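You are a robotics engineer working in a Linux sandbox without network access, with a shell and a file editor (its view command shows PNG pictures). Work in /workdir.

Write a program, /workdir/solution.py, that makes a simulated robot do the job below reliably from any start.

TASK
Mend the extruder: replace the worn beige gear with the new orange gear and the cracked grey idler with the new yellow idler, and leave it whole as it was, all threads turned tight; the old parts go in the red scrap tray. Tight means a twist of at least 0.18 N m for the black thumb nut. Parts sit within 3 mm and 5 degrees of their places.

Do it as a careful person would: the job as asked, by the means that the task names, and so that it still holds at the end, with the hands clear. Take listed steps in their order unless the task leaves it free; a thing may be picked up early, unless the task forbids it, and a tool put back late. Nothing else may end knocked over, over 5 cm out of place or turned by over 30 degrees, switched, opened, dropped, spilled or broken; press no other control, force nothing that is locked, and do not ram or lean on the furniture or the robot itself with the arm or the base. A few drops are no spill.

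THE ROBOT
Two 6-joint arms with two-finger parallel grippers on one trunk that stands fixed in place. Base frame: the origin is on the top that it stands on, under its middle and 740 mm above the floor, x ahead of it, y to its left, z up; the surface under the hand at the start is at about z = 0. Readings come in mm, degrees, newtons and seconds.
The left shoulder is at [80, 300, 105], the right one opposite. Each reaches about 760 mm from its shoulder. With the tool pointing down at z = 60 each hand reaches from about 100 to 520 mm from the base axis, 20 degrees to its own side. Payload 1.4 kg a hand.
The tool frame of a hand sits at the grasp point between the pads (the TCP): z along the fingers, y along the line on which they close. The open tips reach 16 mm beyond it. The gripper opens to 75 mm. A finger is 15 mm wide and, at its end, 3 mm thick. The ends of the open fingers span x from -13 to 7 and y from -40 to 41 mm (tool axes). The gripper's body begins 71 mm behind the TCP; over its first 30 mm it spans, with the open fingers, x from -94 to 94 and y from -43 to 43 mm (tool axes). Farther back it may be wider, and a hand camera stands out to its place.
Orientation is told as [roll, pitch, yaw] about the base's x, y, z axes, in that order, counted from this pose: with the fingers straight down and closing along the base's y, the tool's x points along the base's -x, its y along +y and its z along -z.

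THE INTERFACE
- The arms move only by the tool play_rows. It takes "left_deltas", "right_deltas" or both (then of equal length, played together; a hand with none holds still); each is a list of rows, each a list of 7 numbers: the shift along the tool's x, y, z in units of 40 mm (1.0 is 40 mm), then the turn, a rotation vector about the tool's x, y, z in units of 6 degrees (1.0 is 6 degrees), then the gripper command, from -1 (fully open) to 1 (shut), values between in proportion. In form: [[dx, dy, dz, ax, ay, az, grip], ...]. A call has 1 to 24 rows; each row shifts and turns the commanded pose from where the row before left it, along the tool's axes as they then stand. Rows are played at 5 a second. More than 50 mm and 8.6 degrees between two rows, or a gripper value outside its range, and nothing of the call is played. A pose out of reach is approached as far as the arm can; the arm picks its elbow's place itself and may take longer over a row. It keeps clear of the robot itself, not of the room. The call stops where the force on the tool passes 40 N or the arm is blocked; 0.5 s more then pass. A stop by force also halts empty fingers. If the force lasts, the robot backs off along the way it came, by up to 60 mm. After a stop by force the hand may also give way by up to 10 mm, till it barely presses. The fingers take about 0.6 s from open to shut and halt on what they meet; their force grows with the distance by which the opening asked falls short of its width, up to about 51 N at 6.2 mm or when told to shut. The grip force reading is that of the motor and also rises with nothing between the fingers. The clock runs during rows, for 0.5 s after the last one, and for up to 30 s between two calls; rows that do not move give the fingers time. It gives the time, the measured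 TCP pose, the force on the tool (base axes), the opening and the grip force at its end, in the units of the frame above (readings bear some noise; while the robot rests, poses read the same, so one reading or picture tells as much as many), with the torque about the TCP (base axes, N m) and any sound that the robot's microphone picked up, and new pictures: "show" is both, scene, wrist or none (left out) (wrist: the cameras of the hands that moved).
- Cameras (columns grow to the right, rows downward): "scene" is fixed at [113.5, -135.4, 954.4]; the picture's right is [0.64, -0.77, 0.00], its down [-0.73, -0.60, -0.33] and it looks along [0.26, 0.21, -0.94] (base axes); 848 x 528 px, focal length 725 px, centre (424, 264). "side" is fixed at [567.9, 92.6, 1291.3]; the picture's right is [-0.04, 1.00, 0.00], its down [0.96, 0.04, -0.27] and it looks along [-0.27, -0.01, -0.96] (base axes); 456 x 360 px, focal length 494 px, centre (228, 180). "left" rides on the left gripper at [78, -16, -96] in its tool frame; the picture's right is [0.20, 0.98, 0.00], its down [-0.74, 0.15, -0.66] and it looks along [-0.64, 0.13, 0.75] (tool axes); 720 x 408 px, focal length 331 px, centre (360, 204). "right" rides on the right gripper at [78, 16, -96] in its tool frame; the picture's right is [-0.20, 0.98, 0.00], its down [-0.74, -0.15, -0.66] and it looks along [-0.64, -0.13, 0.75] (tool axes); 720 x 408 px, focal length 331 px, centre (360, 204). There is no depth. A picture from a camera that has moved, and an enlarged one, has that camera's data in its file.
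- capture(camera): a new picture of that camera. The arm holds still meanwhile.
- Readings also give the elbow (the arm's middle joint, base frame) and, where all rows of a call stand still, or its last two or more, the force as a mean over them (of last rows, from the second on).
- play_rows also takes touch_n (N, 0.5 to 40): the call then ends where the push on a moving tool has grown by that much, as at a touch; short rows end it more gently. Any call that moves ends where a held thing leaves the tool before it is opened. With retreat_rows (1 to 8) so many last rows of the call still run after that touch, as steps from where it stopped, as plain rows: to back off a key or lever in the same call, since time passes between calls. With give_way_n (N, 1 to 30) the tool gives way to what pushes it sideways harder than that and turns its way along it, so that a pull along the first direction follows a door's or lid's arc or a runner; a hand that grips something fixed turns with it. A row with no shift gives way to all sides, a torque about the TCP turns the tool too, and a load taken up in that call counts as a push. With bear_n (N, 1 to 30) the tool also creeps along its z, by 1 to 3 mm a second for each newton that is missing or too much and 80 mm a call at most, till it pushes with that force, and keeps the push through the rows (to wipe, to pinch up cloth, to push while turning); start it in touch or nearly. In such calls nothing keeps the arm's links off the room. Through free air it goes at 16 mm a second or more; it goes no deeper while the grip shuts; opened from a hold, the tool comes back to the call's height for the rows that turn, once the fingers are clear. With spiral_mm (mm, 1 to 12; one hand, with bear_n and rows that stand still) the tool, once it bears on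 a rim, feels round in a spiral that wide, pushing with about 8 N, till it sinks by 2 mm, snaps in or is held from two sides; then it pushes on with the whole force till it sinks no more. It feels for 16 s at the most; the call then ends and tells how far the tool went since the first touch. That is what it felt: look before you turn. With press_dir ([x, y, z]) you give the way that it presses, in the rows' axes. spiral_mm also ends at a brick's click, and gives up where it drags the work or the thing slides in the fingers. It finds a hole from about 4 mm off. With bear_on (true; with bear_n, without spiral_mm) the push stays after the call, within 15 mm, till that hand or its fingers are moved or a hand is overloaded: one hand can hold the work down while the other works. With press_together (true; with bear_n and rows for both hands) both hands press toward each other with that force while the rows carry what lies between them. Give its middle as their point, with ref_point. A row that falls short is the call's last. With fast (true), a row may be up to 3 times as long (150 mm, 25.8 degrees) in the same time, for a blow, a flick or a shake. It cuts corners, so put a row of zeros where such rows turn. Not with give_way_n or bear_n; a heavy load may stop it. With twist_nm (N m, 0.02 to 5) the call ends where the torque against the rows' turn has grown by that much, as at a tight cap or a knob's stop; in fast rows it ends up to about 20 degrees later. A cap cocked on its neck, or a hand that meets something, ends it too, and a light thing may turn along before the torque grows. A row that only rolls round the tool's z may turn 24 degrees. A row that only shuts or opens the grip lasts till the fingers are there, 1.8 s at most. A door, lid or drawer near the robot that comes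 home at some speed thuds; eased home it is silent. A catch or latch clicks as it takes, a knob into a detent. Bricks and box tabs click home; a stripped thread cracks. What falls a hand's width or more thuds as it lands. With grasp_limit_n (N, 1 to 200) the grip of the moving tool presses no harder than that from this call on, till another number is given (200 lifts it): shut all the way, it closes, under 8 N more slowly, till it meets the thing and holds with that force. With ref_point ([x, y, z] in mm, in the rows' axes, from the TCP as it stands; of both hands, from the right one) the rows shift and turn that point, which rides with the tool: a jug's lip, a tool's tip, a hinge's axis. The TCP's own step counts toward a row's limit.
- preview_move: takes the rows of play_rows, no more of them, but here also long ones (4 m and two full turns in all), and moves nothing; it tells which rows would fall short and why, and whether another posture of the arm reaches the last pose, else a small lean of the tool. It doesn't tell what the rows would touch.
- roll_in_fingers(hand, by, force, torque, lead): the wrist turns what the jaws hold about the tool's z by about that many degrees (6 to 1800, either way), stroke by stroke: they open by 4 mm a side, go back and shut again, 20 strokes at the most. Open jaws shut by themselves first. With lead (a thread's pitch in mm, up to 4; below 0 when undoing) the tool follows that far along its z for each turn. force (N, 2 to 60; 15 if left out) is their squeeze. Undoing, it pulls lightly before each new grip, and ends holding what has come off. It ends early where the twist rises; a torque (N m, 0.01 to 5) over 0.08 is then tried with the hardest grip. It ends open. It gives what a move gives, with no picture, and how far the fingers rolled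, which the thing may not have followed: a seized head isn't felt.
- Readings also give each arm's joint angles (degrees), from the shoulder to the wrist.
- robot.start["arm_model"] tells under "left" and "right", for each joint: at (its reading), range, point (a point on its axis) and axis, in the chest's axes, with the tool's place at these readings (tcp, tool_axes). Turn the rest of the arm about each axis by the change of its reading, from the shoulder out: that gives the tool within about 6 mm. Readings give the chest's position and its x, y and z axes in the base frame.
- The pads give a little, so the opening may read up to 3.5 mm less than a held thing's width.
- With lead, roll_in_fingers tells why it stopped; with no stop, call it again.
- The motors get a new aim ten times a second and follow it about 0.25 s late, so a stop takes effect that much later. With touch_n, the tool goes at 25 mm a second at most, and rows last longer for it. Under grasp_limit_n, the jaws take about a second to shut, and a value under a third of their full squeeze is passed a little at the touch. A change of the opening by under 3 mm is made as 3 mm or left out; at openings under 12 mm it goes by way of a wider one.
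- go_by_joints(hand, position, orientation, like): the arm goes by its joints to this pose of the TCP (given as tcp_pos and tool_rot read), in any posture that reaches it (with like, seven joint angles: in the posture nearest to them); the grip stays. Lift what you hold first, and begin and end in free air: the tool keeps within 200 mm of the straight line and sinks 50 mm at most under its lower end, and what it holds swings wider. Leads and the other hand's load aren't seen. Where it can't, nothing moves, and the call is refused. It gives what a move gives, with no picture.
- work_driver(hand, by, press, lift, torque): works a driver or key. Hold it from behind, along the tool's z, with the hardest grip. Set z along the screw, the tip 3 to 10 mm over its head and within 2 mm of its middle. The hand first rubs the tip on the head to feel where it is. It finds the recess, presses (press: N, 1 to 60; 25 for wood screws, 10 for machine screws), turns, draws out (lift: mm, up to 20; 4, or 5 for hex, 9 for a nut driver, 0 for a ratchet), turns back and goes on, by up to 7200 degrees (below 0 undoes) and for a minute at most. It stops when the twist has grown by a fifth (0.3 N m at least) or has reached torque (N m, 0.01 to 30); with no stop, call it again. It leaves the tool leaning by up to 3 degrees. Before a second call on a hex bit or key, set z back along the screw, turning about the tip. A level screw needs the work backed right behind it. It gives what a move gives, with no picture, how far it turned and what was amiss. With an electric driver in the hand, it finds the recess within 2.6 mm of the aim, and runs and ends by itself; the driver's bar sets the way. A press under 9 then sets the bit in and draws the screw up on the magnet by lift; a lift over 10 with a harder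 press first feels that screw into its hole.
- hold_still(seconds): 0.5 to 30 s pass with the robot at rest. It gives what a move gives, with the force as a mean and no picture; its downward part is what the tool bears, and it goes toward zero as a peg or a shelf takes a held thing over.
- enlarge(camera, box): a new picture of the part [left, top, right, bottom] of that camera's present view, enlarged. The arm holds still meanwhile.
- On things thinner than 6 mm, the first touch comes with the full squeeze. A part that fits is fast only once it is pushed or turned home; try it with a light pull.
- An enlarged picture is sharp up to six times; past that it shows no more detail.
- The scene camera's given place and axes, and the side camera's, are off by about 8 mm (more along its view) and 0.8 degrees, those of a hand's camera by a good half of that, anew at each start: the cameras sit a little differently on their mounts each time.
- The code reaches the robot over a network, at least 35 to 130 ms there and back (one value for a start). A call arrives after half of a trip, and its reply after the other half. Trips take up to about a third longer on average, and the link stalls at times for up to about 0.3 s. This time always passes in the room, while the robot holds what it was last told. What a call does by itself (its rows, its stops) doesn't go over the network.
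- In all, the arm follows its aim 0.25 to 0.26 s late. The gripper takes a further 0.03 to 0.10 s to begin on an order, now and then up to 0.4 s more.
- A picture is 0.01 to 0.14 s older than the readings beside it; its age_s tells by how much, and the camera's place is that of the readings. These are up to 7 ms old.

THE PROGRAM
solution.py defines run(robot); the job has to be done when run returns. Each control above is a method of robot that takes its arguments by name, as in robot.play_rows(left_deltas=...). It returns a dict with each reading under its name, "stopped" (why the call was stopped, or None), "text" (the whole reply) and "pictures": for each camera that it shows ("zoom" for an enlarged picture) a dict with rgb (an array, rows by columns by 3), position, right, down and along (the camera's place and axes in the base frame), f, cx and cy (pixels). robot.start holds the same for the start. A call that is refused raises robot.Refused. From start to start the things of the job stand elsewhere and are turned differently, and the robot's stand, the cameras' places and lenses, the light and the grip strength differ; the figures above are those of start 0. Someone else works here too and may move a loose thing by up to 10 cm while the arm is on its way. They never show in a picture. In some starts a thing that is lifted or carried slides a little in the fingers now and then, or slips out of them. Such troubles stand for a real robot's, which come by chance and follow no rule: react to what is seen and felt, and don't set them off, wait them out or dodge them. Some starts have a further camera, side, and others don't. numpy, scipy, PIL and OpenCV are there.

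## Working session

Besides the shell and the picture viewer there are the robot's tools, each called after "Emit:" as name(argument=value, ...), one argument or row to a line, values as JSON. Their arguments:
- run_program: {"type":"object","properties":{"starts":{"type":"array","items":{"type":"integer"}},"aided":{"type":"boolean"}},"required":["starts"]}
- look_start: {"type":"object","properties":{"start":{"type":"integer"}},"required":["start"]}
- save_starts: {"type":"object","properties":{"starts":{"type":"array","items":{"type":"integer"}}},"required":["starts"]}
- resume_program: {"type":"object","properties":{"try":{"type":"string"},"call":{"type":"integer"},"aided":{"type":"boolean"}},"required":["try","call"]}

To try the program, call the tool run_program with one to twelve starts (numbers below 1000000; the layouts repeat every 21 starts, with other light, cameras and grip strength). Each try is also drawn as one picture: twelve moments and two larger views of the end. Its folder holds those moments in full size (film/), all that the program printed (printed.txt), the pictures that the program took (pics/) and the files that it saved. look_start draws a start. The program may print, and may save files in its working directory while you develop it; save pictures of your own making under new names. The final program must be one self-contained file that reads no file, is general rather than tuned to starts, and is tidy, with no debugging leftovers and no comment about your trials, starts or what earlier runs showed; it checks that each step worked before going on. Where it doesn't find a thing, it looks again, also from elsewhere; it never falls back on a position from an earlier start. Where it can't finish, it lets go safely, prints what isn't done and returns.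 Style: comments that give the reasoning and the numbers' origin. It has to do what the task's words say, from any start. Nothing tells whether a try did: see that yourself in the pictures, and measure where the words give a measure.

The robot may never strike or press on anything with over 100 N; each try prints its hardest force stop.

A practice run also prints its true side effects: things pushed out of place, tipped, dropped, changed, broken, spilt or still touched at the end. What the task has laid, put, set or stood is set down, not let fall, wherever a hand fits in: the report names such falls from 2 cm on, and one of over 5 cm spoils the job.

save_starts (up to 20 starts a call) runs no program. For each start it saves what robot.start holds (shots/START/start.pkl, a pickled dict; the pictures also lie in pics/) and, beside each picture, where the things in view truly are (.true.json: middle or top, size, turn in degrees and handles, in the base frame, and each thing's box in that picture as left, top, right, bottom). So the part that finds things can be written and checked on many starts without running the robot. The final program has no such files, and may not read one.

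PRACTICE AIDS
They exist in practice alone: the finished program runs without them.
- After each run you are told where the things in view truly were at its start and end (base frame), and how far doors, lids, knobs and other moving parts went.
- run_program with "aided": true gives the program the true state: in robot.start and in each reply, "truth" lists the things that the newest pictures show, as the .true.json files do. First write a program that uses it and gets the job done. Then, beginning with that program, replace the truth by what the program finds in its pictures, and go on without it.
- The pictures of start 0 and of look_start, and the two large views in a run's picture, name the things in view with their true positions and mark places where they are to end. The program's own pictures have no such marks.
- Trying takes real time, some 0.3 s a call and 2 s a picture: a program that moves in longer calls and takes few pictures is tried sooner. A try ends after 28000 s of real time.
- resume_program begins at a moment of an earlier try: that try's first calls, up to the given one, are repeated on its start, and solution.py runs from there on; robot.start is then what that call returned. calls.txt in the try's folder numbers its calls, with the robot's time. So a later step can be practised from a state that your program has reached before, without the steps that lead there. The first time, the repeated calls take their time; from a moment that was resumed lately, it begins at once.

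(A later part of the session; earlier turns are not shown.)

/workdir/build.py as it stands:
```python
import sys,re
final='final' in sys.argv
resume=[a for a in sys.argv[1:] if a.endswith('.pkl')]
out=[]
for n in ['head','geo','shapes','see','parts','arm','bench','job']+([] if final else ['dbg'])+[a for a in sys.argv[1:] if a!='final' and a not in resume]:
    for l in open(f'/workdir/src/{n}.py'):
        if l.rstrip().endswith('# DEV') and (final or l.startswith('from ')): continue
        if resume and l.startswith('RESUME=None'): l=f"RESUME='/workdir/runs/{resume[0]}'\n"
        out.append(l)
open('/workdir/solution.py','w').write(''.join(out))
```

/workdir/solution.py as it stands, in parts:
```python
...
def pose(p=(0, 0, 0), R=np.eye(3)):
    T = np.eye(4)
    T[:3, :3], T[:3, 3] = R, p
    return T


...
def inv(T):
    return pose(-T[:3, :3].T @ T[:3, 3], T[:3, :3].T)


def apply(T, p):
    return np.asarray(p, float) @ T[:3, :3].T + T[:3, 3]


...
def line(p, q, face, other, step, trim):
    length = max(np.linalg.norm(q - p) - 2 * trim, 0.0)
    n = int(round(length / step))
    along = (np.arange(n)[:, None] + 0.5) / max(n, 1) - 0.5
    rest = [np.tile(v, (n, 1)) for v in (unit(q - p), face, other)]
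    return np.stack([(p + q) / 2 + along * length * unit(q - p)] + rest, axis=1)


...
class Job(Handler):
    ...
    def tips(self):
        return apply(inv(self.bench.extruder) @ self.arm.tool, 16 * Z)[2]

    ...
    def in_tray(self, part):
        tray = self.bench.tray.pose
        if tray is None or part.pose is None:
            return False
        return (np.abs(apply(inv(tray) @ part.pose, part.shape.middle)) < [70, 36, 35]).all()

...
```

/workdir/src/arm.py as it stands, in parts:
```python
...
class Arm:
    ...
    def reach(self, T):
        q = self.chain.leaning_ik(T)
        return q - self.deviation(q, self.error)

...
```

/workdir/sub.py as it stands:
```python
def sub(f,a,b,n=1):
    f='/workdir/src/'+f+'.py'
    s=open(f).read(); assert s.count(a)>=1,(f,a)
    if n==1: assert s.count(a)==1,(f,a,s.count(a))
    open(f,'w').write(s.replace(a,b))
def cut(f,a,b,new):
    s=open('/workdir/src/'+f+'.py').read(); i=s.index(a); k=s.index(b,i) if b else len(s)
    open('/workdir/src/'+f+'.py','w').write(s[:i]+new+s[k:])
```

```bash
cd /workdir && grep -E 'truth extruder cover|LOOK|fit [0-9]+ cover' runs/048_start102/log.txt | uniq | awk '/LOOK 28/{p=1} p' | grep -vE 'fit (28|31) ' | head -50 | cut -c1-160
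```

```text
LOOK 28 t 358.90 tcp [ 36.13 150.68 135.77]
  truth extruder cover [46.0, 153.0, 4.0] 176.00 180
LOOK 29 t 358.90 tcp [ 36.13 150.68 135.77]
  fit 29 cover q 0.86 n 413 match 0.98 area 7770 [-0.02  0.19  0.25 -0.04  0.68  0.42]
  fit 29 cover q 0.90 n 413 match 0.98 area 7830 [-0.05 -0.05 -0.13 -0.42 -0.2   0.16]
  fit 29 cover q 0.86 n 413 match 0.98 area 7769 [-0.05  0.04 -0.15 -0.42  0.22  0.16]
  truth extruder cover [46.0, 153.0, 4.0] 176.00 180
  truth extruder cover [-54.0, 155.0, 4.0] 176.00 180
LOOK 30 t 377.80 tcp [-25.03 157.12  41.74]
  fit 30 cover q 0.05 n 196 match 0.01 area 9944 [-0.04  0.2   0.34  0.1  -0.03 -0.16]
  fit 30 cover q 0.06 n 222 match 0.00 area 9682 [ 0.19  0.29  0.06  4.69 -0.03  0.13]
  fit 30 cover q 0.06 n 214 match 0.00 area 9586 [ 0.06 -0.2   0.78 -1.41  0.06  0.19]
  truth extruder cover [-54.0, 155.0, 4.0] 176.00 180
LOOK 31 t 392.30 tcp [ 36.24 148.66 132.32]
  truth extruder cover [-54.0, 155.0, 4.0] 176.00 180
LOOK 32 t 392.30 tcp [ 36.24 148.66 132.32]
  fit 32 cover q 0.77 n 433 match 0.81 area 4151 [ 0.85 -1.55 -2.56 -0.36 -0.74  0.18]
  fit 32 cover q 0.77 n 435 match 0.77 area 4271 [ 0.    0.47  0.01 -1.21 -1.15 -0.63]
  fit 32 cover q 0.77 n 435 match 0.81 area 4141 [ 0.1  -0.6  -0.27 -1.16  0.97 -0.57]
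  truth extruder cover [-54.0, 155.0, 4.0] 176.00 180
LOOK 33 t 405.20 tcp [-46.44 153.13  45.18]
  fit 33 cover q 0.60 n 524 match 0.83 area 15343 [ 1.3  -0.93  0.5  -1.57 -0.07  0.58]
  fit 33 cover q 0.64 n 523 match 0.85 area 15644 [ 0.3   0.8  -1.53 -0.99 -0.17 -0.31]
  fit 33 cover q 0.61 n 524 match 0.83 area 15340 [ 0.31 -0.84 -1.55 -1.02  0.08 -0.28]
  truth extruder cover [-54.0, 155.0, 4.0] 176.00 180
  truth extruder cover [-54.0, 155.0, 4.0] 176.00 179
  truth extruder cover [-48.0, 161.0, 13.0] 176.00 178
  truth extruder cover [-54.0, 157.0, 138.0] 175.00 178
LOOK 34 t 417.80 tcp [-42.89 155.74 157.09]
  fit 34 cover q 0.61 n 451 match 0.68 area 18831 [ 0.04  0.26 -0.53 -0.6  -0.13  0.29]
  fit 34 cover q 0.72 n 451 match 0.68 area 18846 [-0.02  0.11 -0.11 -0.08  0.42  0.07]
  fit 34 cover q 0.61 n 451 match 0.68 area 18830 [-0.01 -0.1  -0.09 -0.06 -0.31  0.03]
  truth extruder cover [-54.0, 157.0, 138.0] 175.00 178
  truth extruder cover [-90.0, 104.0, 135.0] -171.00 178
LOOK 35 t 421.10 tcp [-79.94 106.89 154.24]
  truth extruder cover [-90.0, 104.0, 135.0] -171.00 178
  truth extruder cover [-90.0, 104.0, 35.0] -170.00 179
  truth extruder cover [-87.0, 100.0, 4.0] -170.00 179
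  truth extruder cover [-87.0, 100.0, 4.0] -170.00 180
LOOK 36 t 447.90 tcp [221.92 107.25 111.98]
  truth extruder cover [-87.0, 100.0, 4.0] -170.00 180
LOOK 37 t 460.20 tcp [220.1  109.08 157.36]
  truth extruder cover [-87.0, 100.0, 4.0] -170.00 180
LOOK 38 t 467.40 tcp [238.27 -88.71 140.67]
  truth extruder cover [-87.0, 100.0, 4.0] -170.00 180
LOOK 39 t 483.90 tcp [263.01 -67.74  47.52]
  truth extruder cover [-87.0, 100.0, 4.0] -170.00 180
LOOK 40 t 491.80 tcp [239.92 -82.1  135.14]
  truth extruder cover [-87.0, 100.0, 4.0] -170.00 180
LOOK 41 t 501.60 tcp [221.54  77.09 107.5 ]
```

```bash
cd /workdir && python3 - <<'E'
from sub import sub
sub('job','''        # Best are spots near the extruder and at the arm's middle reach.
''','''        # Best are spots near the extruder, in front of the robot and at the arm's middle reach.
''')
sub('job','''        costs = np.linalg.norm(spots - bench.extruder[:3, 3], axis=1) / 100
''','''        costs = np.linalg.norm(spots - bench.extruder[:3, 3], axis=1) / 100 + 3 * (spots[:, 0] < 40)
''')
E
python3 build.py 048_start102/ck283.pkl; grep -h '^aside' runs/04[245]_*/log.txt | awk '{print $2,$3,$4,$5,$6,$7,$8}' | sed 's/\[ */[/' | awk '{print}' | sed -E 's/\.[0-9]*//g' | sort | uniq -c | sort -rn | head -50
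```

```text
      7 thumb nut 1 [170 70 0] 0
      3 thumb nut 3 [155 40 0] -0
      3 thumb nut 3 [140 40 0] 0
      3 cover 2 [106 94 0 ] 19
      2 thumb nut 2 [350 160 0] 0
      2 thumb nut 2 [335 190 0] -0
      2 thumb nut 1 [170 55 0] -0
      2 thumb nut 1 [170 40 0] 0
      2 thumb nut 1 [125 55 0] 0
      2 cover 4 [334 65 0 ] 0
      2 cover 3 [85 533 0 ]
      2 cover 1 [169 50 0 ] 0
      2 cover 1 [124 65 0 ] 0
      1 thumb nut 9 [183 85 1] -99
      1 thumb nut 56 [127 76 14] 161
      1 thumb nut 3 [395 355 0] -0
      1 thumb nut 3 [155 40 0] 0
      1 thumb nut 3 [140 55 0] 0
      1 thumb nut 3 [140 40 0] -0
      1 thumb nut 2 [335 145 0] 60
      1 thumb nut 18 [168 14 6] 19
      1 thumb nut 1 [335 160 0] 0
      1 thumb nut 1 [335 145 0] 0
      1 thumb nut 1 [185 70 0] -0
      1 thumb nut 1 [170 70 0] -0
      1 thumb nut 1 [170 55 0] -19
      1 thumb nut 1 [155 55 0] -0
      1 new idler 7 [348 320 0 ]
      1 new idler 5 [84 -109 0
      1 cover 5 [394 140 0 ] 0
      1 cover 4 [455 320 0 ] -0
      1 cover 4 [371 524 0 ] 60
      1 cover 4 [370 536 0 ] 80
      1 cover 4 [116 107 0 ] -40
      1 cover 3 [89 533 0 ]
      1 cover 3 [440 335 0 ] -0
      1 cover 3 [406 154 0 ] 20
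      1 cover 3 [391 169 0 ] 20
      1 cover 3 [371 434 0 ] 60
      1 cover 3 [154 50 0 ] 0
      1 cover 3 [143 -10 0 ] -20
      1 cover 3 [143 -10 0 ] -19
      1 cover 3 [140 -10 0 ] -0
      1 cover 3 [116 92 0 ] -39
      1 cover 2 [409 185 0 ] 0
      1 cover 2 [394 140 0 ] 0
      1 cover 2 [380 200 0] -0 tilt
      1 cover 2 [380 200 0 ] -0
      1 cover 2 [365 305 0 ] -0
      1 cover 2 [335 125 0] 0 tilt
```

Emit:
resume_program(
  try="048_start102",
  call=283,
  aided=true,
)

```text
start 102: the program ran to its end; ended at 1168 s after 483 calls; force stops 0; side effects: none; picture: runs/049_start102/film.png
truly, at the start (base frame, mm): orange gear middle [248.0, 175.0, 17.0], turned 91.0 degrees; yellow idler middle [254.0, 285.0, 14.0], turned 42.0 degrees; extruder cover middle [230.0, 70.0, 84.0], turned -90.0 degrees; black thumb nut middle [230.0, 80.0, 94.0], turned -90.0 degrees; worn beige gear middle [230.0, 80.0, 67.0], turned -90.0 degrees; cracked grey idler middle [230.0, 105.0, 73.0], turned -90.0 degrees; red scrap tray top [245.0, -78.0, 4.0], turned -90.0 degrees; fan bridge middle [375.0, -380.0, 23.0], turned -90.0 degrees; bridge rest middle [375.0, -380.0, 6.0], turned -90.0 degrees; controller leaflet middle [529.0, -380.0, 133.0], turned -90.0 degrees; stepper driver middle [290.0, -228.0, 18.0], turned -90.0 degrees; spares board middle [281.0, 278.0, 11.0], turned -55.0 degrees; stepper driver middle [290.0, -176.0, 18.0], turned -90.0 degrees; stepper driver middle [240.0, -228.0, 18.0], turned -90.0 degrees; driver holder middle [240.0, -202.0, 6.0], turned -90.0 degrees; stepper driver middle [240.0, -176.0, 18.0], turned -90.0 degrees
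truly, at the end (base frame, mm): orange gear middle [230.0, 80.0, 67.0], turned -17.0 degrees; yellow idler middle [230.0, 105.0, 73.0], turned -90.0 degrees; extruder cover middle [231.0, 70.0, 84.0], turned -89.0 degrees; black thumb nut middle [230.0, 80.0, 95.0], turned -155.0 degrees; worn beige gear middle [204.0, -81.0, 16.0], turned -95.0 degrees; cracked grey idler middle [278.0, -71.0, 10.0], turned -90.0 degrees; red scrap tray top [245.0, -78.0, 4.0], turned -90.0 degrees; fan bridge middle [375.0, -380.0, 23.0], turned -90.0 degrees; bridge rest middle [375.0, -380.0, 6.0], turned -90.0 degrees; controller leaflet middle [529.0, -380.0, 133.0], turned -90.0 degrees; stepper driver middle [290.0, -228.0, 18.0], turned -90.0 degrees; stepper driver middle [290.0, -176.0, 18.0], turned -90.0 degrees; stepper driver middle [240.0, -228.0, 18.0], turned -90.0 degrees; driver holder middle [240.0, -202.0, 6.0], turned -90.0 degrees; motor pinion middle [230.0, 45.0, 60.0], turned to 0.0 degrees (shut 0.0, open 360.0); stepper driver middle [240.0, -176.0, 18.0], turned -90.0 degrees
truly, parts that move: motor pinion turns from 0 (shut) to 360 (open) degrees: 0 at the start, 0 to 0 on the way, 0 at the end
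Done.
```

```bash
cd /workdir && python3 build.py 045_start104/ck118.pkl
```

```text
(no output)
```

Emit:
resume_program(
  try="045_start104",
  call=118,
  aided=true,
)

```text
start 104: the program ran to its end; ended at 894 s after 468 calls; force stops 0; side effects: none; picture: runs/050_start104/film.png
truly, at the start (base frame, mm): orange gear middle [326.0, 324.0, 19.0], turned 16.0 degrees; yellow idler middle [135.0, 151.0, 6.0], turned -153.0 degrees; extruder cover middle [280.0, 120.0, 84.0], turned -90.0 degrees; black thumb nut middle [280.0, 130.0, 94.0], turned -90.0 degrees; worn beige gear middle [280.0, 130.0, 67.0], turned -90.0 degrees; cracked grey idler middle [280.0, 155.0, 73.0], turned -90.0 degrees; red scrap tray top [295.0, -28.0, 4.0], turned -90.0 degrees; fan bridge middle [425.0, -330.0, 23.0], turned -90.0 degrees; bridge rest middle [425.0, -330.0, 6.0], turned -90.0 degrees; spares board middle [292.0, 270.0, 11.0], turned -89.0 degrees; stepper driver middle [340.0, -178.0, 18.0], turned -90.0 degrees; controller leaflet middle [579.0, -330.0, 133.0], turned -90.0 degrees; stepper driver middle [290.0, -178.0, 18.0], turned -90.0 degrees; stepper driver middle [340.0, -126.0, 18.0], turned -90.0 degrees; driver holder middle [290.0, -152.0, 6.0], turned -90.0 degrees; extruder leaflet middle [569.0, 159.0, 133.0], turned -74.0 degrees
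truly, at the end (base frame, mm): orange gear middle [280.0, 130.0, 67.0], turned -69.0 degrees; yellow idler middle [441.0, -163.0, 6.0], turned -24.0 degrees; extruder cover middle [149.0, 46.0, 4.0], turned -91.0 degrees; black thumb nut middle [430.0, -134.0, 13.0], turned -100.0 degrees; worn beige gear middle [254.0, -36.0, 16.0], turned -114.0 degrees; cracked grey idler middle [318.0, -29.0, 10.0], turned -89.0 degrees; red scrap tray top [295.0, -28.0, 4.0], turned -90.0 degrees; fan bridge middle [425.0, -330.0, 23.0], turned -90.0 degrees; bridge rest middle [425.0, -330.0, 6.0], turned -90.0 degrees; stepper driver middle [340.0, -178.0, 18.0], turned -90.0 degrees; controller leaflet middle [579.0, -330.0, 133.0], turned -90.0 degrees; stepper driver middle [290.0, -178.0, 18.0], turned -90.0 degrees; stepper driver middle [340.0, -126.0, 18.0], turned -90.0 degrees; motor pinion middle [280.0, 95.0, 60.0], turned to 0.3 degrees (shut 0.0, open 360.0); driver holder middle [290.0, -152.0, 6.0], turned -90.0 degrees; stepper driver middle [290.0, -126.0, 18.0], turned -90.0 degrees
truly, parts that move: motor pinion turns from 0 (shut) to 360 (open) degrees: 0 at the start, 0 to 0.3 on the way, 0.3 at the end
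Trouble: the thumb nut is not where it was
Trouble: it slipped out of the fingers
Trouble: the fingers do not get down to the new idler
Trouble: there is no room to grasp the new idler
Trouble: there is no room to grasp the new idler
Trouble: there is no room to grasp the new idler
Trouble: there is no room to grasp the new idler
Trouble: there is no room to grasp the new idler
Trouble: there is no room to grasp the new idler
Trouble: there is no room to grasp the new idler
Trouble: there is no room to grasp the new idler
Trouble: there is no room to grasp the new idler
Trouble: there is no room to grasp the new idler
Trouble: there is no room to grasp the new idler
Not done: the new idler is not fitted; the cover is not fitted; the thumb nut is not fitted; the thumb nut is not tight
```

```bash
cd /workdir && grep -vE '^  (fit|play|resync|truth|miss|learn|set down|preview)' runs/050_start104/log.txt | cut -c1-170 | head -130
```

```text
LOOK 13 t 232.20 tcp [241.72 112.74 136.06]
down on thumb nut 0.27 [261.22  90.72  59.03] [123.65  52.41]
LOOK 14 t 245.60 tcp [242.41 116.65 132.13]
down on thumb nut 0.41 [224.24  13.66  19.66] [-165.07   86.95]
LOOK 15 t 245.60 tcp [242.41 116.65 132.13]
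down on, closer 0.65 [223.28  11.85  19.03] 86.46
grasp thumb nut 28.43 [ 0.   -9.38 16.38] lean 45.00 tool 43.45
LOOK 16 t 264.90 tcp [208.98  43.02  45.99]
TROUBLE the thumb nut is not where it was 
CHECKPOINT call 146 t 264.90 stack ['old gear', 'old idler', 'cover'] held None real 253.18
LOOK 17 t 278.40 tcp [221.51  17.54 135.1 ]
down on thumb nut 0.19 [ 228.84 -170.59    7.39] [ 0.04 36.11]
LOOK 18 t 288.30 tcp [223.15  17.12 131.72]
down on thumb nut 0.37 [154.34 147.18  12.34] [-51.05  84.82]
LOOK 19 t 299.20 tcp [205.56  83.42 246.56]
LOOK 20 t 301.70 tcp [292.18 186.88 244.47]
LOOK 21 t 304.20 tcp [316.17 317.38 244.32]
LOOK 22 t 306.70 tcp [272.39 444.26 245.87]
LOOK 23 t 309.20 tcp [172.21 531.74 247.41]
LOOK 24 t 311.60 tcp [ 41.31 559.05 249.57]
sight thumb nut 0.71 [147.37 141.63   1.78] [131.42  13.7 ]
LOOK 25 t 334.60 tcp [147.97 140.52 134.09]
down on thumb nut 0.65 [146.47 140.86   5.36] [132.78  16.02]
LOOK 26 t 334.60 tcp [147.97 140.52 134.09]
down on, closer 0.75 [147.81 141.36  10.15] 17.74
grasp thumb nut 4.21 [-0.    0.   20.63] lean 0.00 tool 17.74
LOOK 27 t 349.70 tcp [159.2  150.83  53.74]
LOOK 28 t 352.70 tcp [156.47 156.57  46.74]
grasp thumb nut 95.25 [ 0.   10.39  1.  ] lean 120.00 tool 30.98
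LOOK 29 t 365.00 tcp [145.89 123.13  46.68]
LOOK 30 t 368.00 tcp [143.75 124.56  42.77]
  grasp miss 6.04 [19.88 -6.76 -2.1   0.34  5.02  1.07]
  width 28.30
LOOK 31 t 385.50 tcp [155.22 124.19 151.2 ]
  in hand thumb nut 0.53 [-10.45   4.76   8.03] [-122.59    4.3   129.55]
CHECKPOINT call 225 t 385.50 stack ['old gear', 'old idler', 'cover'] held thumb nut real 370.11
aside thumb nut 23.98 [394.73  90.62   8.98] 3.79 tilt 59.90 tool 27.02 7763
LOOK 32 t 395.60 tcp [391.4   88.57 150.21]
  not bare
aside thumb nut 25.03 [410.24 199.69   8.09] -176.56 tilt 54.91 tool 31.99 5711
LOOK 33 t 405.20 tcp [400.72 206.27 152.7 ]
  not bare
aside thumb nut 27.78 [ 426.67 -119.63    8.98] -16.21 tilt 59.90 tool 27.02 5560
LOOK 34 t 413.90 tcp [ 432.24 -121.13  158.6 ]
  not bare
CHECKPOINT call 258 t 426.30 stack ['old gear', 'old idler', 'cover'] held None real 440.08
LOOK 35 t 439.90 tcp [273.65 136.65 120.63]
  seated cover [ 0.01  0.02  0.14  0.03 -0.41 -0.08]
  grasp miss 2.23 [-0.59  0.6   0.29 -0.22 -0.32  0.1 ]
  width 27.10
LOOK 36 t 452.10 tcp [271.38 138.16 157.34]
  in hand cover 0.72 [-8.42  0.03 17.  ] [ 0.32  0.01 -0.27]
CHECKPOINT call 274 t 452.10 stack ['old gear', 'old idler'] held cover real 464.14
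aside cover 3.39 [139.98  50.     0.  ] 0.12 tilt 0.00 tool 0.32 2024
LOOK 37 t 456.30 tcp [140.24  57.83 154.42]
CHECKPOINT call 284 t 468.60 stack ['old gear', 'old idler'] held None real 481.63
LOOK 38 t 479.30 tcp [273.24 158.9  109.45]
  seated old idler [ 0.05 -0.1  -0.06 -0.61 -0.23  0.03]
  grasp miss 1.22 [-0.71 -0.21 -1.22 -0.14 -0.29  0.15]
  width 65.30
LOOK 39 t 491.10 tcp [270.58 158.68 156.85]
  in hand old idler 0.78 [ 0.23  0.12 20.47] [ 0.02 -0.53  0.14]
CHECKPOINT call 299 t 491.10 stack ['old gear'] held old idler real 498.52
LOOK 40 t 498.40 tcp [287.01 -31.48 147.27]
down on scrap tray 0.90 [285.   -32.24   3.8 ] [0.58 0.66]
LOOK 41 t 511.30 tcp [307.6 -26.   46.3]
LOOK 42 t 519.90 tcp [284.93 -31.33 130.95]
down on scrap tray 0.76 [285.15 -31.74   3.8 ] [-179.39    0.67]
  scrapped 0.77 [-23.27   0.86   6.36]
CHECKPOINT call 324 t 519.90 stack ['old gear'] held None real 526.01
LOOK 43 t 529.50 tcp [273.44 127.32 108.86]
  seated old gear [ 0.13 -0.21 -0.51 -0.12  0.11 -5.63]
  grasp miss 2.85 [ 0.01  0.44 -0.47 -0.28 -0.21 -0.  ]
  width 18.90
TROUBLE it slipped out of the fingers 
CHECKPOINT call 336 t 541.90 stack [] held old gear real 541.90
LOOK 44 t 551.00 tcp [273.14 128.69 131.3 ]
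  seated old gear [ 0.08 -0.23 -0.25 -0.11  0.07 -4.77]
CHECKPOINT call 345 t 551.00 stack ['old gear'] held None real 547.98
LOOK 45 t 559.80 tcp [272.98 127.89 111.46]
  seated old gear [ 0.07 -0.17 -0.3  -0.07  0.13 -4.84]
  grasp miss 1.11 [ 0.04 -0.26 -1.11 -0.05 -0.2  -0.02]
  width 18.90
LOOK 46 t 572.90 tcp [271.15 129.06 157.61]
  in hand old gear 0.71 [-0.61  0.07 30.01] [0.31 0.1  4.88]
CHECKPOINT call 360 t 572.90 stack [] held old gear real 565.82
LOOK 47 t 579.50 tcp [285.71 -30.75 148.7 ]
down on scrap tray 0.85 [285.13 -31.89   3.29] [-179.57    0.53]
LOOK 48 t 595.50 tcp [243.48 -34.41  44.92]
LOOK 49 t 606.30 tcp [285.3  -31.5  135.83]
down on scrap tray 0.62 [285.18 -31.7    3.2 ] [0.18 0.61]
  scrapped 0.76 [-39.54  -7.73  14.38]
CHECKPOINT call 386 t 606.30 stack [] held None real 596.03
LOOK 50 t 617.20 tcp [315.57 326.9  134.13]
down on new gear 0.80 [315.31 320.16   8.88] [10.44 16.38]
grasp new gear 2.78 [ 0.   0.  28.5] lean 0.00 tool 16.38
LOOK 51 t 626.90 tcp [315.12 335.21  60.32]
LOOK 52 t 632.40 tcp [317.13 334.73  56.64]
  grasp miss 0.65 [-0.19  0.21 -0.65 -0.12 -0.01 -0.03]
  width 18.90
LOOK 53 t 643.90 tcp [314.57 326.7  156.39]
  in hand new gear 0.73 [-0.19  0.72 36.45] [-1.47  1.53  2.12]
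CHECKPOINT call 413 t 643.90 stack [] held new gear real 620.91
LOOK 54 t 651.20 tcp [273.57 128.59 140.52]
  in hand new gear 0.67 [ 1.23  0.51 36.11] [-1.    4.79  4.11]
LOOK 55 t 654.10 tcp [271.98 129.4  142.81]
  in hand new gear 0.67 [ 1.28  0.48 36.04] [-0.93  4.88  4.16]
  push 44 44.60 [ -3.93  -1.26 -44.41   0.23   0.27   0.26] [2.0, 0.0, 1.8]
  push 36 36.40 [ -3.19  -1.25 -36.24   0.23   0.27   0.26] [1.6, -0.1, 2.9]
  push 28 28.99 [ -2.71  -0.85 -28.85   0.13   0.27   0.26] [1.5, 1.0, 2.5]
  push 20 22.07 [ -1.89  -0.18 -21.99  -0.07   0.27   0.26] [0.7, 0.3, 1.7]
  push 12 13.95 [ -1.55  -0.16 -13.87  -0.17   0.17   0.26] [0.1, 0.2, 3.0]
  push 4 6.35 [-0.57  0.12 -6.33 -0.17  0.17  0.26] [0.1, -0.7, 1.8]
  push -4 0.06 [-0.    0.38 -0.07 -0.07  0.27  0.26] [0.9, -0.4, 3.2]
  push -9 -0.24 [ 0.03  0.3   0.24 -0.17  0.27  0.26] [2.3, -1.1, 10.3]
  push -13 -0.36 [ 0.04  0.4   0.35 -0.27  0.17  0.26] [2.7, -1.9, 12.1]
LOOK 56 t 675.20 tcp [270.45 132.91 104.03]
  seated new gear [-0.01  0.05  0.05 -0.09  0.11 -0.61]
CHECKPOINT call 435 t 675.20 stack ['new gear'] held None real 651.22
LOOK 57 t 685.90 tcp [126.77 144.84 134.89]
down on new idler 0.00 [132.09 146.86  -7.66] [-64.86   7.69]
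LOOK 58 t 696.80 tcp [126.85 145.68 133.23]
down on new idler 0.00 [125.85 147.19  -7.64] [-60.41   1.7 ]
LOOK 59 t 706.90 tcp [175.62 177.45 208.05]
LOOK 60 t 709.40 tcp [218.57 253.39 208.27]
LOOK 61 t 711.90 tcp [219.78 339.68 208.8 ]
LOOK 62 t 714.40 tcp [178.87 415.48 209.  ]
LOOK 63 t 716.90 tcp [108.08 459.96 209.63]
LOOK 64 t 719.30 tcp [ 20.66 465.51 211.31]
sight new idler 0.54 [ 425.51 -168.71    0.91] [85.41 10.11]
```

View /workdir/runs/050_start104/film.png

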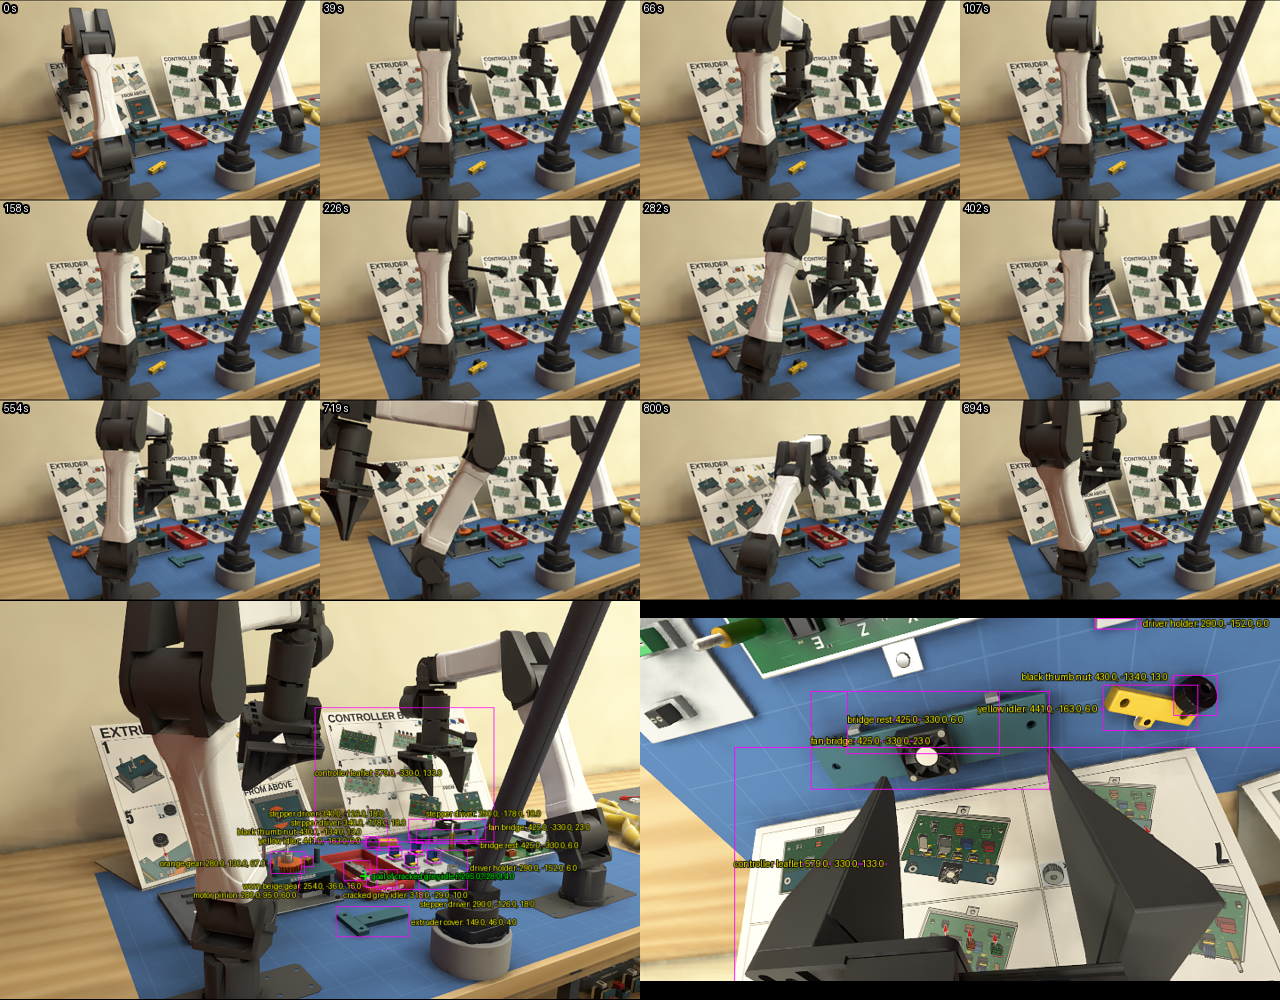

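```bash
cd /workdir && python3 - <<'E'
from sub import sub
sub('job','''        spots = spots[np.linalg.norm(spots, axis=1) > 135]   # nearer the mast the hand can't come from all sides
''','''        # Nearer the mast, or farther out, the hand couldn't come at the part from all sides.
        spots = spots[(np.linalg.norm(spots, axis=1) > 135) & (np.linalg.norm(spots - arm.chain.base, axis=1) < 430)]
''')
E
python3 build.py 050_start104/ck225.pkl
```

```text
(no output)
```

Emit:
resume_program(
  try="050_start104",
  call=225,
  aided=true,
)

```text
start 104: the program ran to its end; ended at 1159 s after 520 calls; force stops 0; side effects: none; picture: runs/051_start104/film.png
truly, at the start (base frame, mm): orange gear middle [326.0, 324.0, 19.0], turned 16.0 degrees; yellow idler middle [135.0, 151.0, 6.0], turned -153.0 degrees; extruder cover middle [280.0, 120.0, 84.0], turned -90.0 degrees; black thumb nut middle [280.0, 130.0, 94.0], turned -90.0 degrees; worn beige gear middle [280.0, 130.0, 67.0], turned -90.0 degrees; cracked grey idler middle [280.0, 155.0, 73.0], turned -90.0 degrees; red scrap tray top [295.0, -28.0, 4.0], turned -90.0 degrees; fan bridge middle [425.0, -330.0, 23.0], turned -90.0 degrees; bridge rest middle [425.0, -330.0, 6.0], turned -90.0 degrees; spares board middle [292.0, 270.0, 11.0], turned -89.0 degrees; stepper driver middle [340.0, -178.0, 18.0], turned -90.0 degrees; controller leaflet middle [579.0, -330.0, 133.0], turned -90.0 degrees; stepper driver middle [290.0, -178.0, 18.0], turned -90.0 degrees; stepper driver middle [340.0, -126.0, 18.0], turned -90.0 degrees; driver holder middle [290.0, -152.0, 6.0], turned -90.0 degrees; extruder leaflet middle [569.0, 159.0, 133.0], turned -74.0 degrees
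truly, at the end (base frame, mm): orange gear middle [280.0, 130.0, 67.0], turned -69.0 degrees; yellow idler middle [280.0, 155.0, 73.0], turned -90.0 degrees; extruder cover middle [280.0, 120.0, 84.0], turned -90.0 degrees; black thumb nut middle [280.0, 130.0, 94.0], turned -32.0 degrees; worn beige gear middle [255.0, -38.0, 16.0], turned -95.0 degrees; cracked grey idler middle [319.0, -22.0, 10.0], turned -92.0 degrees; red scrap tray top [295.0, -28.0, 4.0], turned -90.0 degrees; fan bridge middle [425.0, -330.0, 23.0], turned -90.0 degrees; bridge rest middle [425.0, -330.0, 6.0], turned -90.0 degrees; stepper driver middle [340.0, -178.0, 18.0], turned -90.0 degrees; controller leaflet middle [579.0, -330.0, 133.0], turned -90.0 degrees; stepper driver middle [290.0, -178.0, 18.0], turned -90.0 degrees; stepper driver middle [340.0, -126.0, 18.0], turned -90.0 degrees; motor pinion middle [280.0, 95.0, 60.0], turned to 0.0 degrees (shut 0.0, open 360.0); driver holder middle [290.0, -152.0, 6.0], turned -90.0 degrees; stepper driver middle [290.0, -126.0, 18.0], turned -90.0 degrees
truly, parts that move: motor pinion turns from 0 (shut) to 360 (open) degrees: 0 at the start, 0 to 0 on the way, 0 at the end
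Trouble: the thumb nut is not where it was
Done.
```

```bash
cd /workdir && python3 build.py 045_start105/ck441.pkl exp
```

```text
(no output)
```

Emit:
resume_program(
  try="045_start105",
  call=441,
  aided=true,
)

```text
start 105: the program ran to its end; ended at 1261 s after 359 calls; force stops 0; side effects: none; picture: runs/052_start105/film.png
truly, at the start (base frame, mm): orange gear middle [329.0, 250.0, 24.0], turned 66.0 degrees; yellow idler middle [376.0, 65.0, 6.0], turned 178.0 degrees; extruder cover middle [280.0, 70.0, 84.0], turned -90.0 degrees; black thumb nut middle [280.0, 80.0, 94.0], turned -90.0 degrees; worn beige gear middle [280.0, 80.0, 67.0], turned -90.0 degrees; cracked grey idler middle [280.0, 105.0, 73.0], turned -90.0 degrees; red scrap tray top [295.0, -78.0, 4.0], turned -90.0 degrees; stepper driver middle [340.0, -228.0, 18.0], turned -90.0 degrees; fan bridge middle [425.0, -380.0, 23.0], turned -90.0 degrees; bridge rest middle [425.0, -380.0, 6.0], turned -90.0 degrees; spares board middle [291.0, 244.0, 11.0], turned -95.0 degrees; stepper driver middle [290.0, -228.0, 18.0], turned -90.0 degrees; stepper driver middle [340.0, -176.0, 18.0], turned -90.0 degrees; driver holder middle [290.0, -202.0, 6.0], turned -90.0 degrees; stepper driver middle [290.0, -176.0, 18.0], turned -90.0 degrees; controller leaflet middle [579.0, -380.0, 133.0], turned -90.0 degrees
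truly, at the end (base frame, mm): orange gear middle [280.0, 80.0, 67.0], turned -16.0 degrees; yellow idler middle [280.0, 105.0, 73.0], turned -90.0 degrees; extruder cover middle [280.0, 70.0, 84.0], turned -90.0 degrees; black thumb nut middle [115.0, 359.0, 7.0], turned -134.0 degrees; worn beige gear middle [257.0, -84.0, 16.0], turned -143.0 degrees; cracked grey idler middle [319.0, -68.0, 10.0], turned -88.0 degrees; red scrap tray top [295.0, -78.0, 4.0], turned -90.0 degrees; stepper driver middle [340.0, -228.0, 18.0], turned -90.0 degrees; fan bridge middle [425.0, -380.0, 23.0], turned -90.0 degrees; bridge rest middle [425.0, -380.0, 6.0], turned -90.0 degrees; stepper driver middle [290.0, -228.0, 18.0], turned -90.0 degrees; stepper driver middle [340.0, -176.0, 18.0], turned -90.0 degrees; driver holder middle [290.0, -202.0, 6.0], turned -90.0 degrees; stepper driver middle [290.0, -176.0, 18.0], turned -90.0 degrees; controller leaflet middle [579.0, -380.0, 133.0], turned -90.0 degrees; steel thumb nut middle [235.0, -228.0, 13.0], turned -90.0 degrees
truly, parts that move: motor pinion turns from 0 (shut) to 360 (open) degrees: 0 at the start, 0 to 0 on the way, 0 at the end
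Trouble: the thumb nut was not found
```

```bash
cd /workdir && python3 - <<'E'
from sub import sub
sub('see','''    """A colour class for each pixel of a picture that is scaled so that the mat's green is 1."""
''','''    """A colour class for each pixel of a picture that is scaled so that the mat's green is 1.
    The bounds lie between the hues of the things' own colours; the first rule that holds counts."""
''')
sub('see','''    outline samples in view, and information (the inverse covariance, by the views alone).
''','''    outline samples in view, and information (the inverse covariance, by the views alone).
    Shadows and gloss cost a true fit up to 0.4 of its outline, and clutter lends a false one up to
    a third; the bounds that are set on quality lie between the two.
''')
sub('bench','''            self.doubt = np.diag(''','''            # Standard deviations of the joints' errors (2 to 6 degrees in all), the sags and the extruder's pose.
            self.doubt = np.diag(''')
sub('bench','''    grasps: (tool pose, width held, cost). A round part may lie and be held at any yaw."""
''','''    grasps: (tool pose, width held, cost). A round part may lie and be held at any yaw.
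    Costs only rank choices: a unit is about as bad as a millimetre less room, or a degree nearer a joint's limit."""
''')
sub('bench','''            if (0.15 < len(blob)''','''            # A blob has to be of about the part's size, if half hidden or merged with its like, and within reach.
            if (0.15 < len(blob)''')
sub('job','''        if not width - 5 < arm.opening <''','''        # The pads give by up to 3.5 mm; a fallen part may be caught a little askew.
        if not width - 5 < arm.opening <''')
sub('job','''        """Lowers the tool from that height over T till it is held up by about 8 N. Gives the height left."""
''','''        """Lowers the tool from that height over T till it is held up by about 8 N; the soft joints push with
        about 1 N for each millimetre that the tool stays behind. Gives the height left, and how far it is behind."""
''')
sub('job','''        """Hovers over the seat till the camera shows the held part in line. Gives the tool's pose when seated."""
''','''        """Hovers over the seat till the camera shows the held part in line, to within the 0.8 mm that the chamfers
        of pins and holes take up. Gives the tool's pose when seated."""
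''')
sub('job','''    def tips(self):
        return apply(inv(self.bench.extruder) @ self.arm.tool, 16 * Z)[2]
''','''    def tips(self):
        return apply(inv(self.bench.extruder) @ self.arm.tool, 16 * Z)[2]

    def has_nut(self):
        """It is 25.4 mm across, less what the pads give."""
        return 21 < self.arm.opening < 28
''')
sub('job','''        if not 21 < arm.opening < 28:
''','''        if not self.has_nut():
''')
sub('job','''        on_nut = 21 < arm.opening < 28 and''','''        on_nut = self.has_nut() and''')
sub('job','''    def in_tray(self, part):
''','''    def in_tray(self, part):
        """Its middle is at least 7 mm inside the walls, and no higher than when it lies on the other part."""
''')
sub('arm','''ROW_UNITS = np.array([40.0, 40, 40, 6, 6, 6])
''','''ROW_UNITS = np.array([40.0, 40, 40, 6, 6, 6])   # mm and degrees for a row's 1.0
''')
sub('arm','''        """Asks the robot about the way down to a pose and round it: a cost, or inf where it would meet its body."""
''','''        """Asks the robot about the swing (10 rows), the way down to a pose and the room round it.
        Gives a cost, or inf where the arm would meet the body."""
''')
E
python3 build.py final && awk 'length>120' solution.py; grep -nE 'say\(|QUIET|DEV|pickle|open\(|truth|start [0-9]' solution.py; python3 -m pyflakes solution.py 2>/dev/null; python3 -c "import solution"; wc -l solution.py; mkdir -p old/v9 && cp src/*.py old/v9/ && cp solution.py old/v9/solution_final.py
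```

```text
1820 solution.py
```

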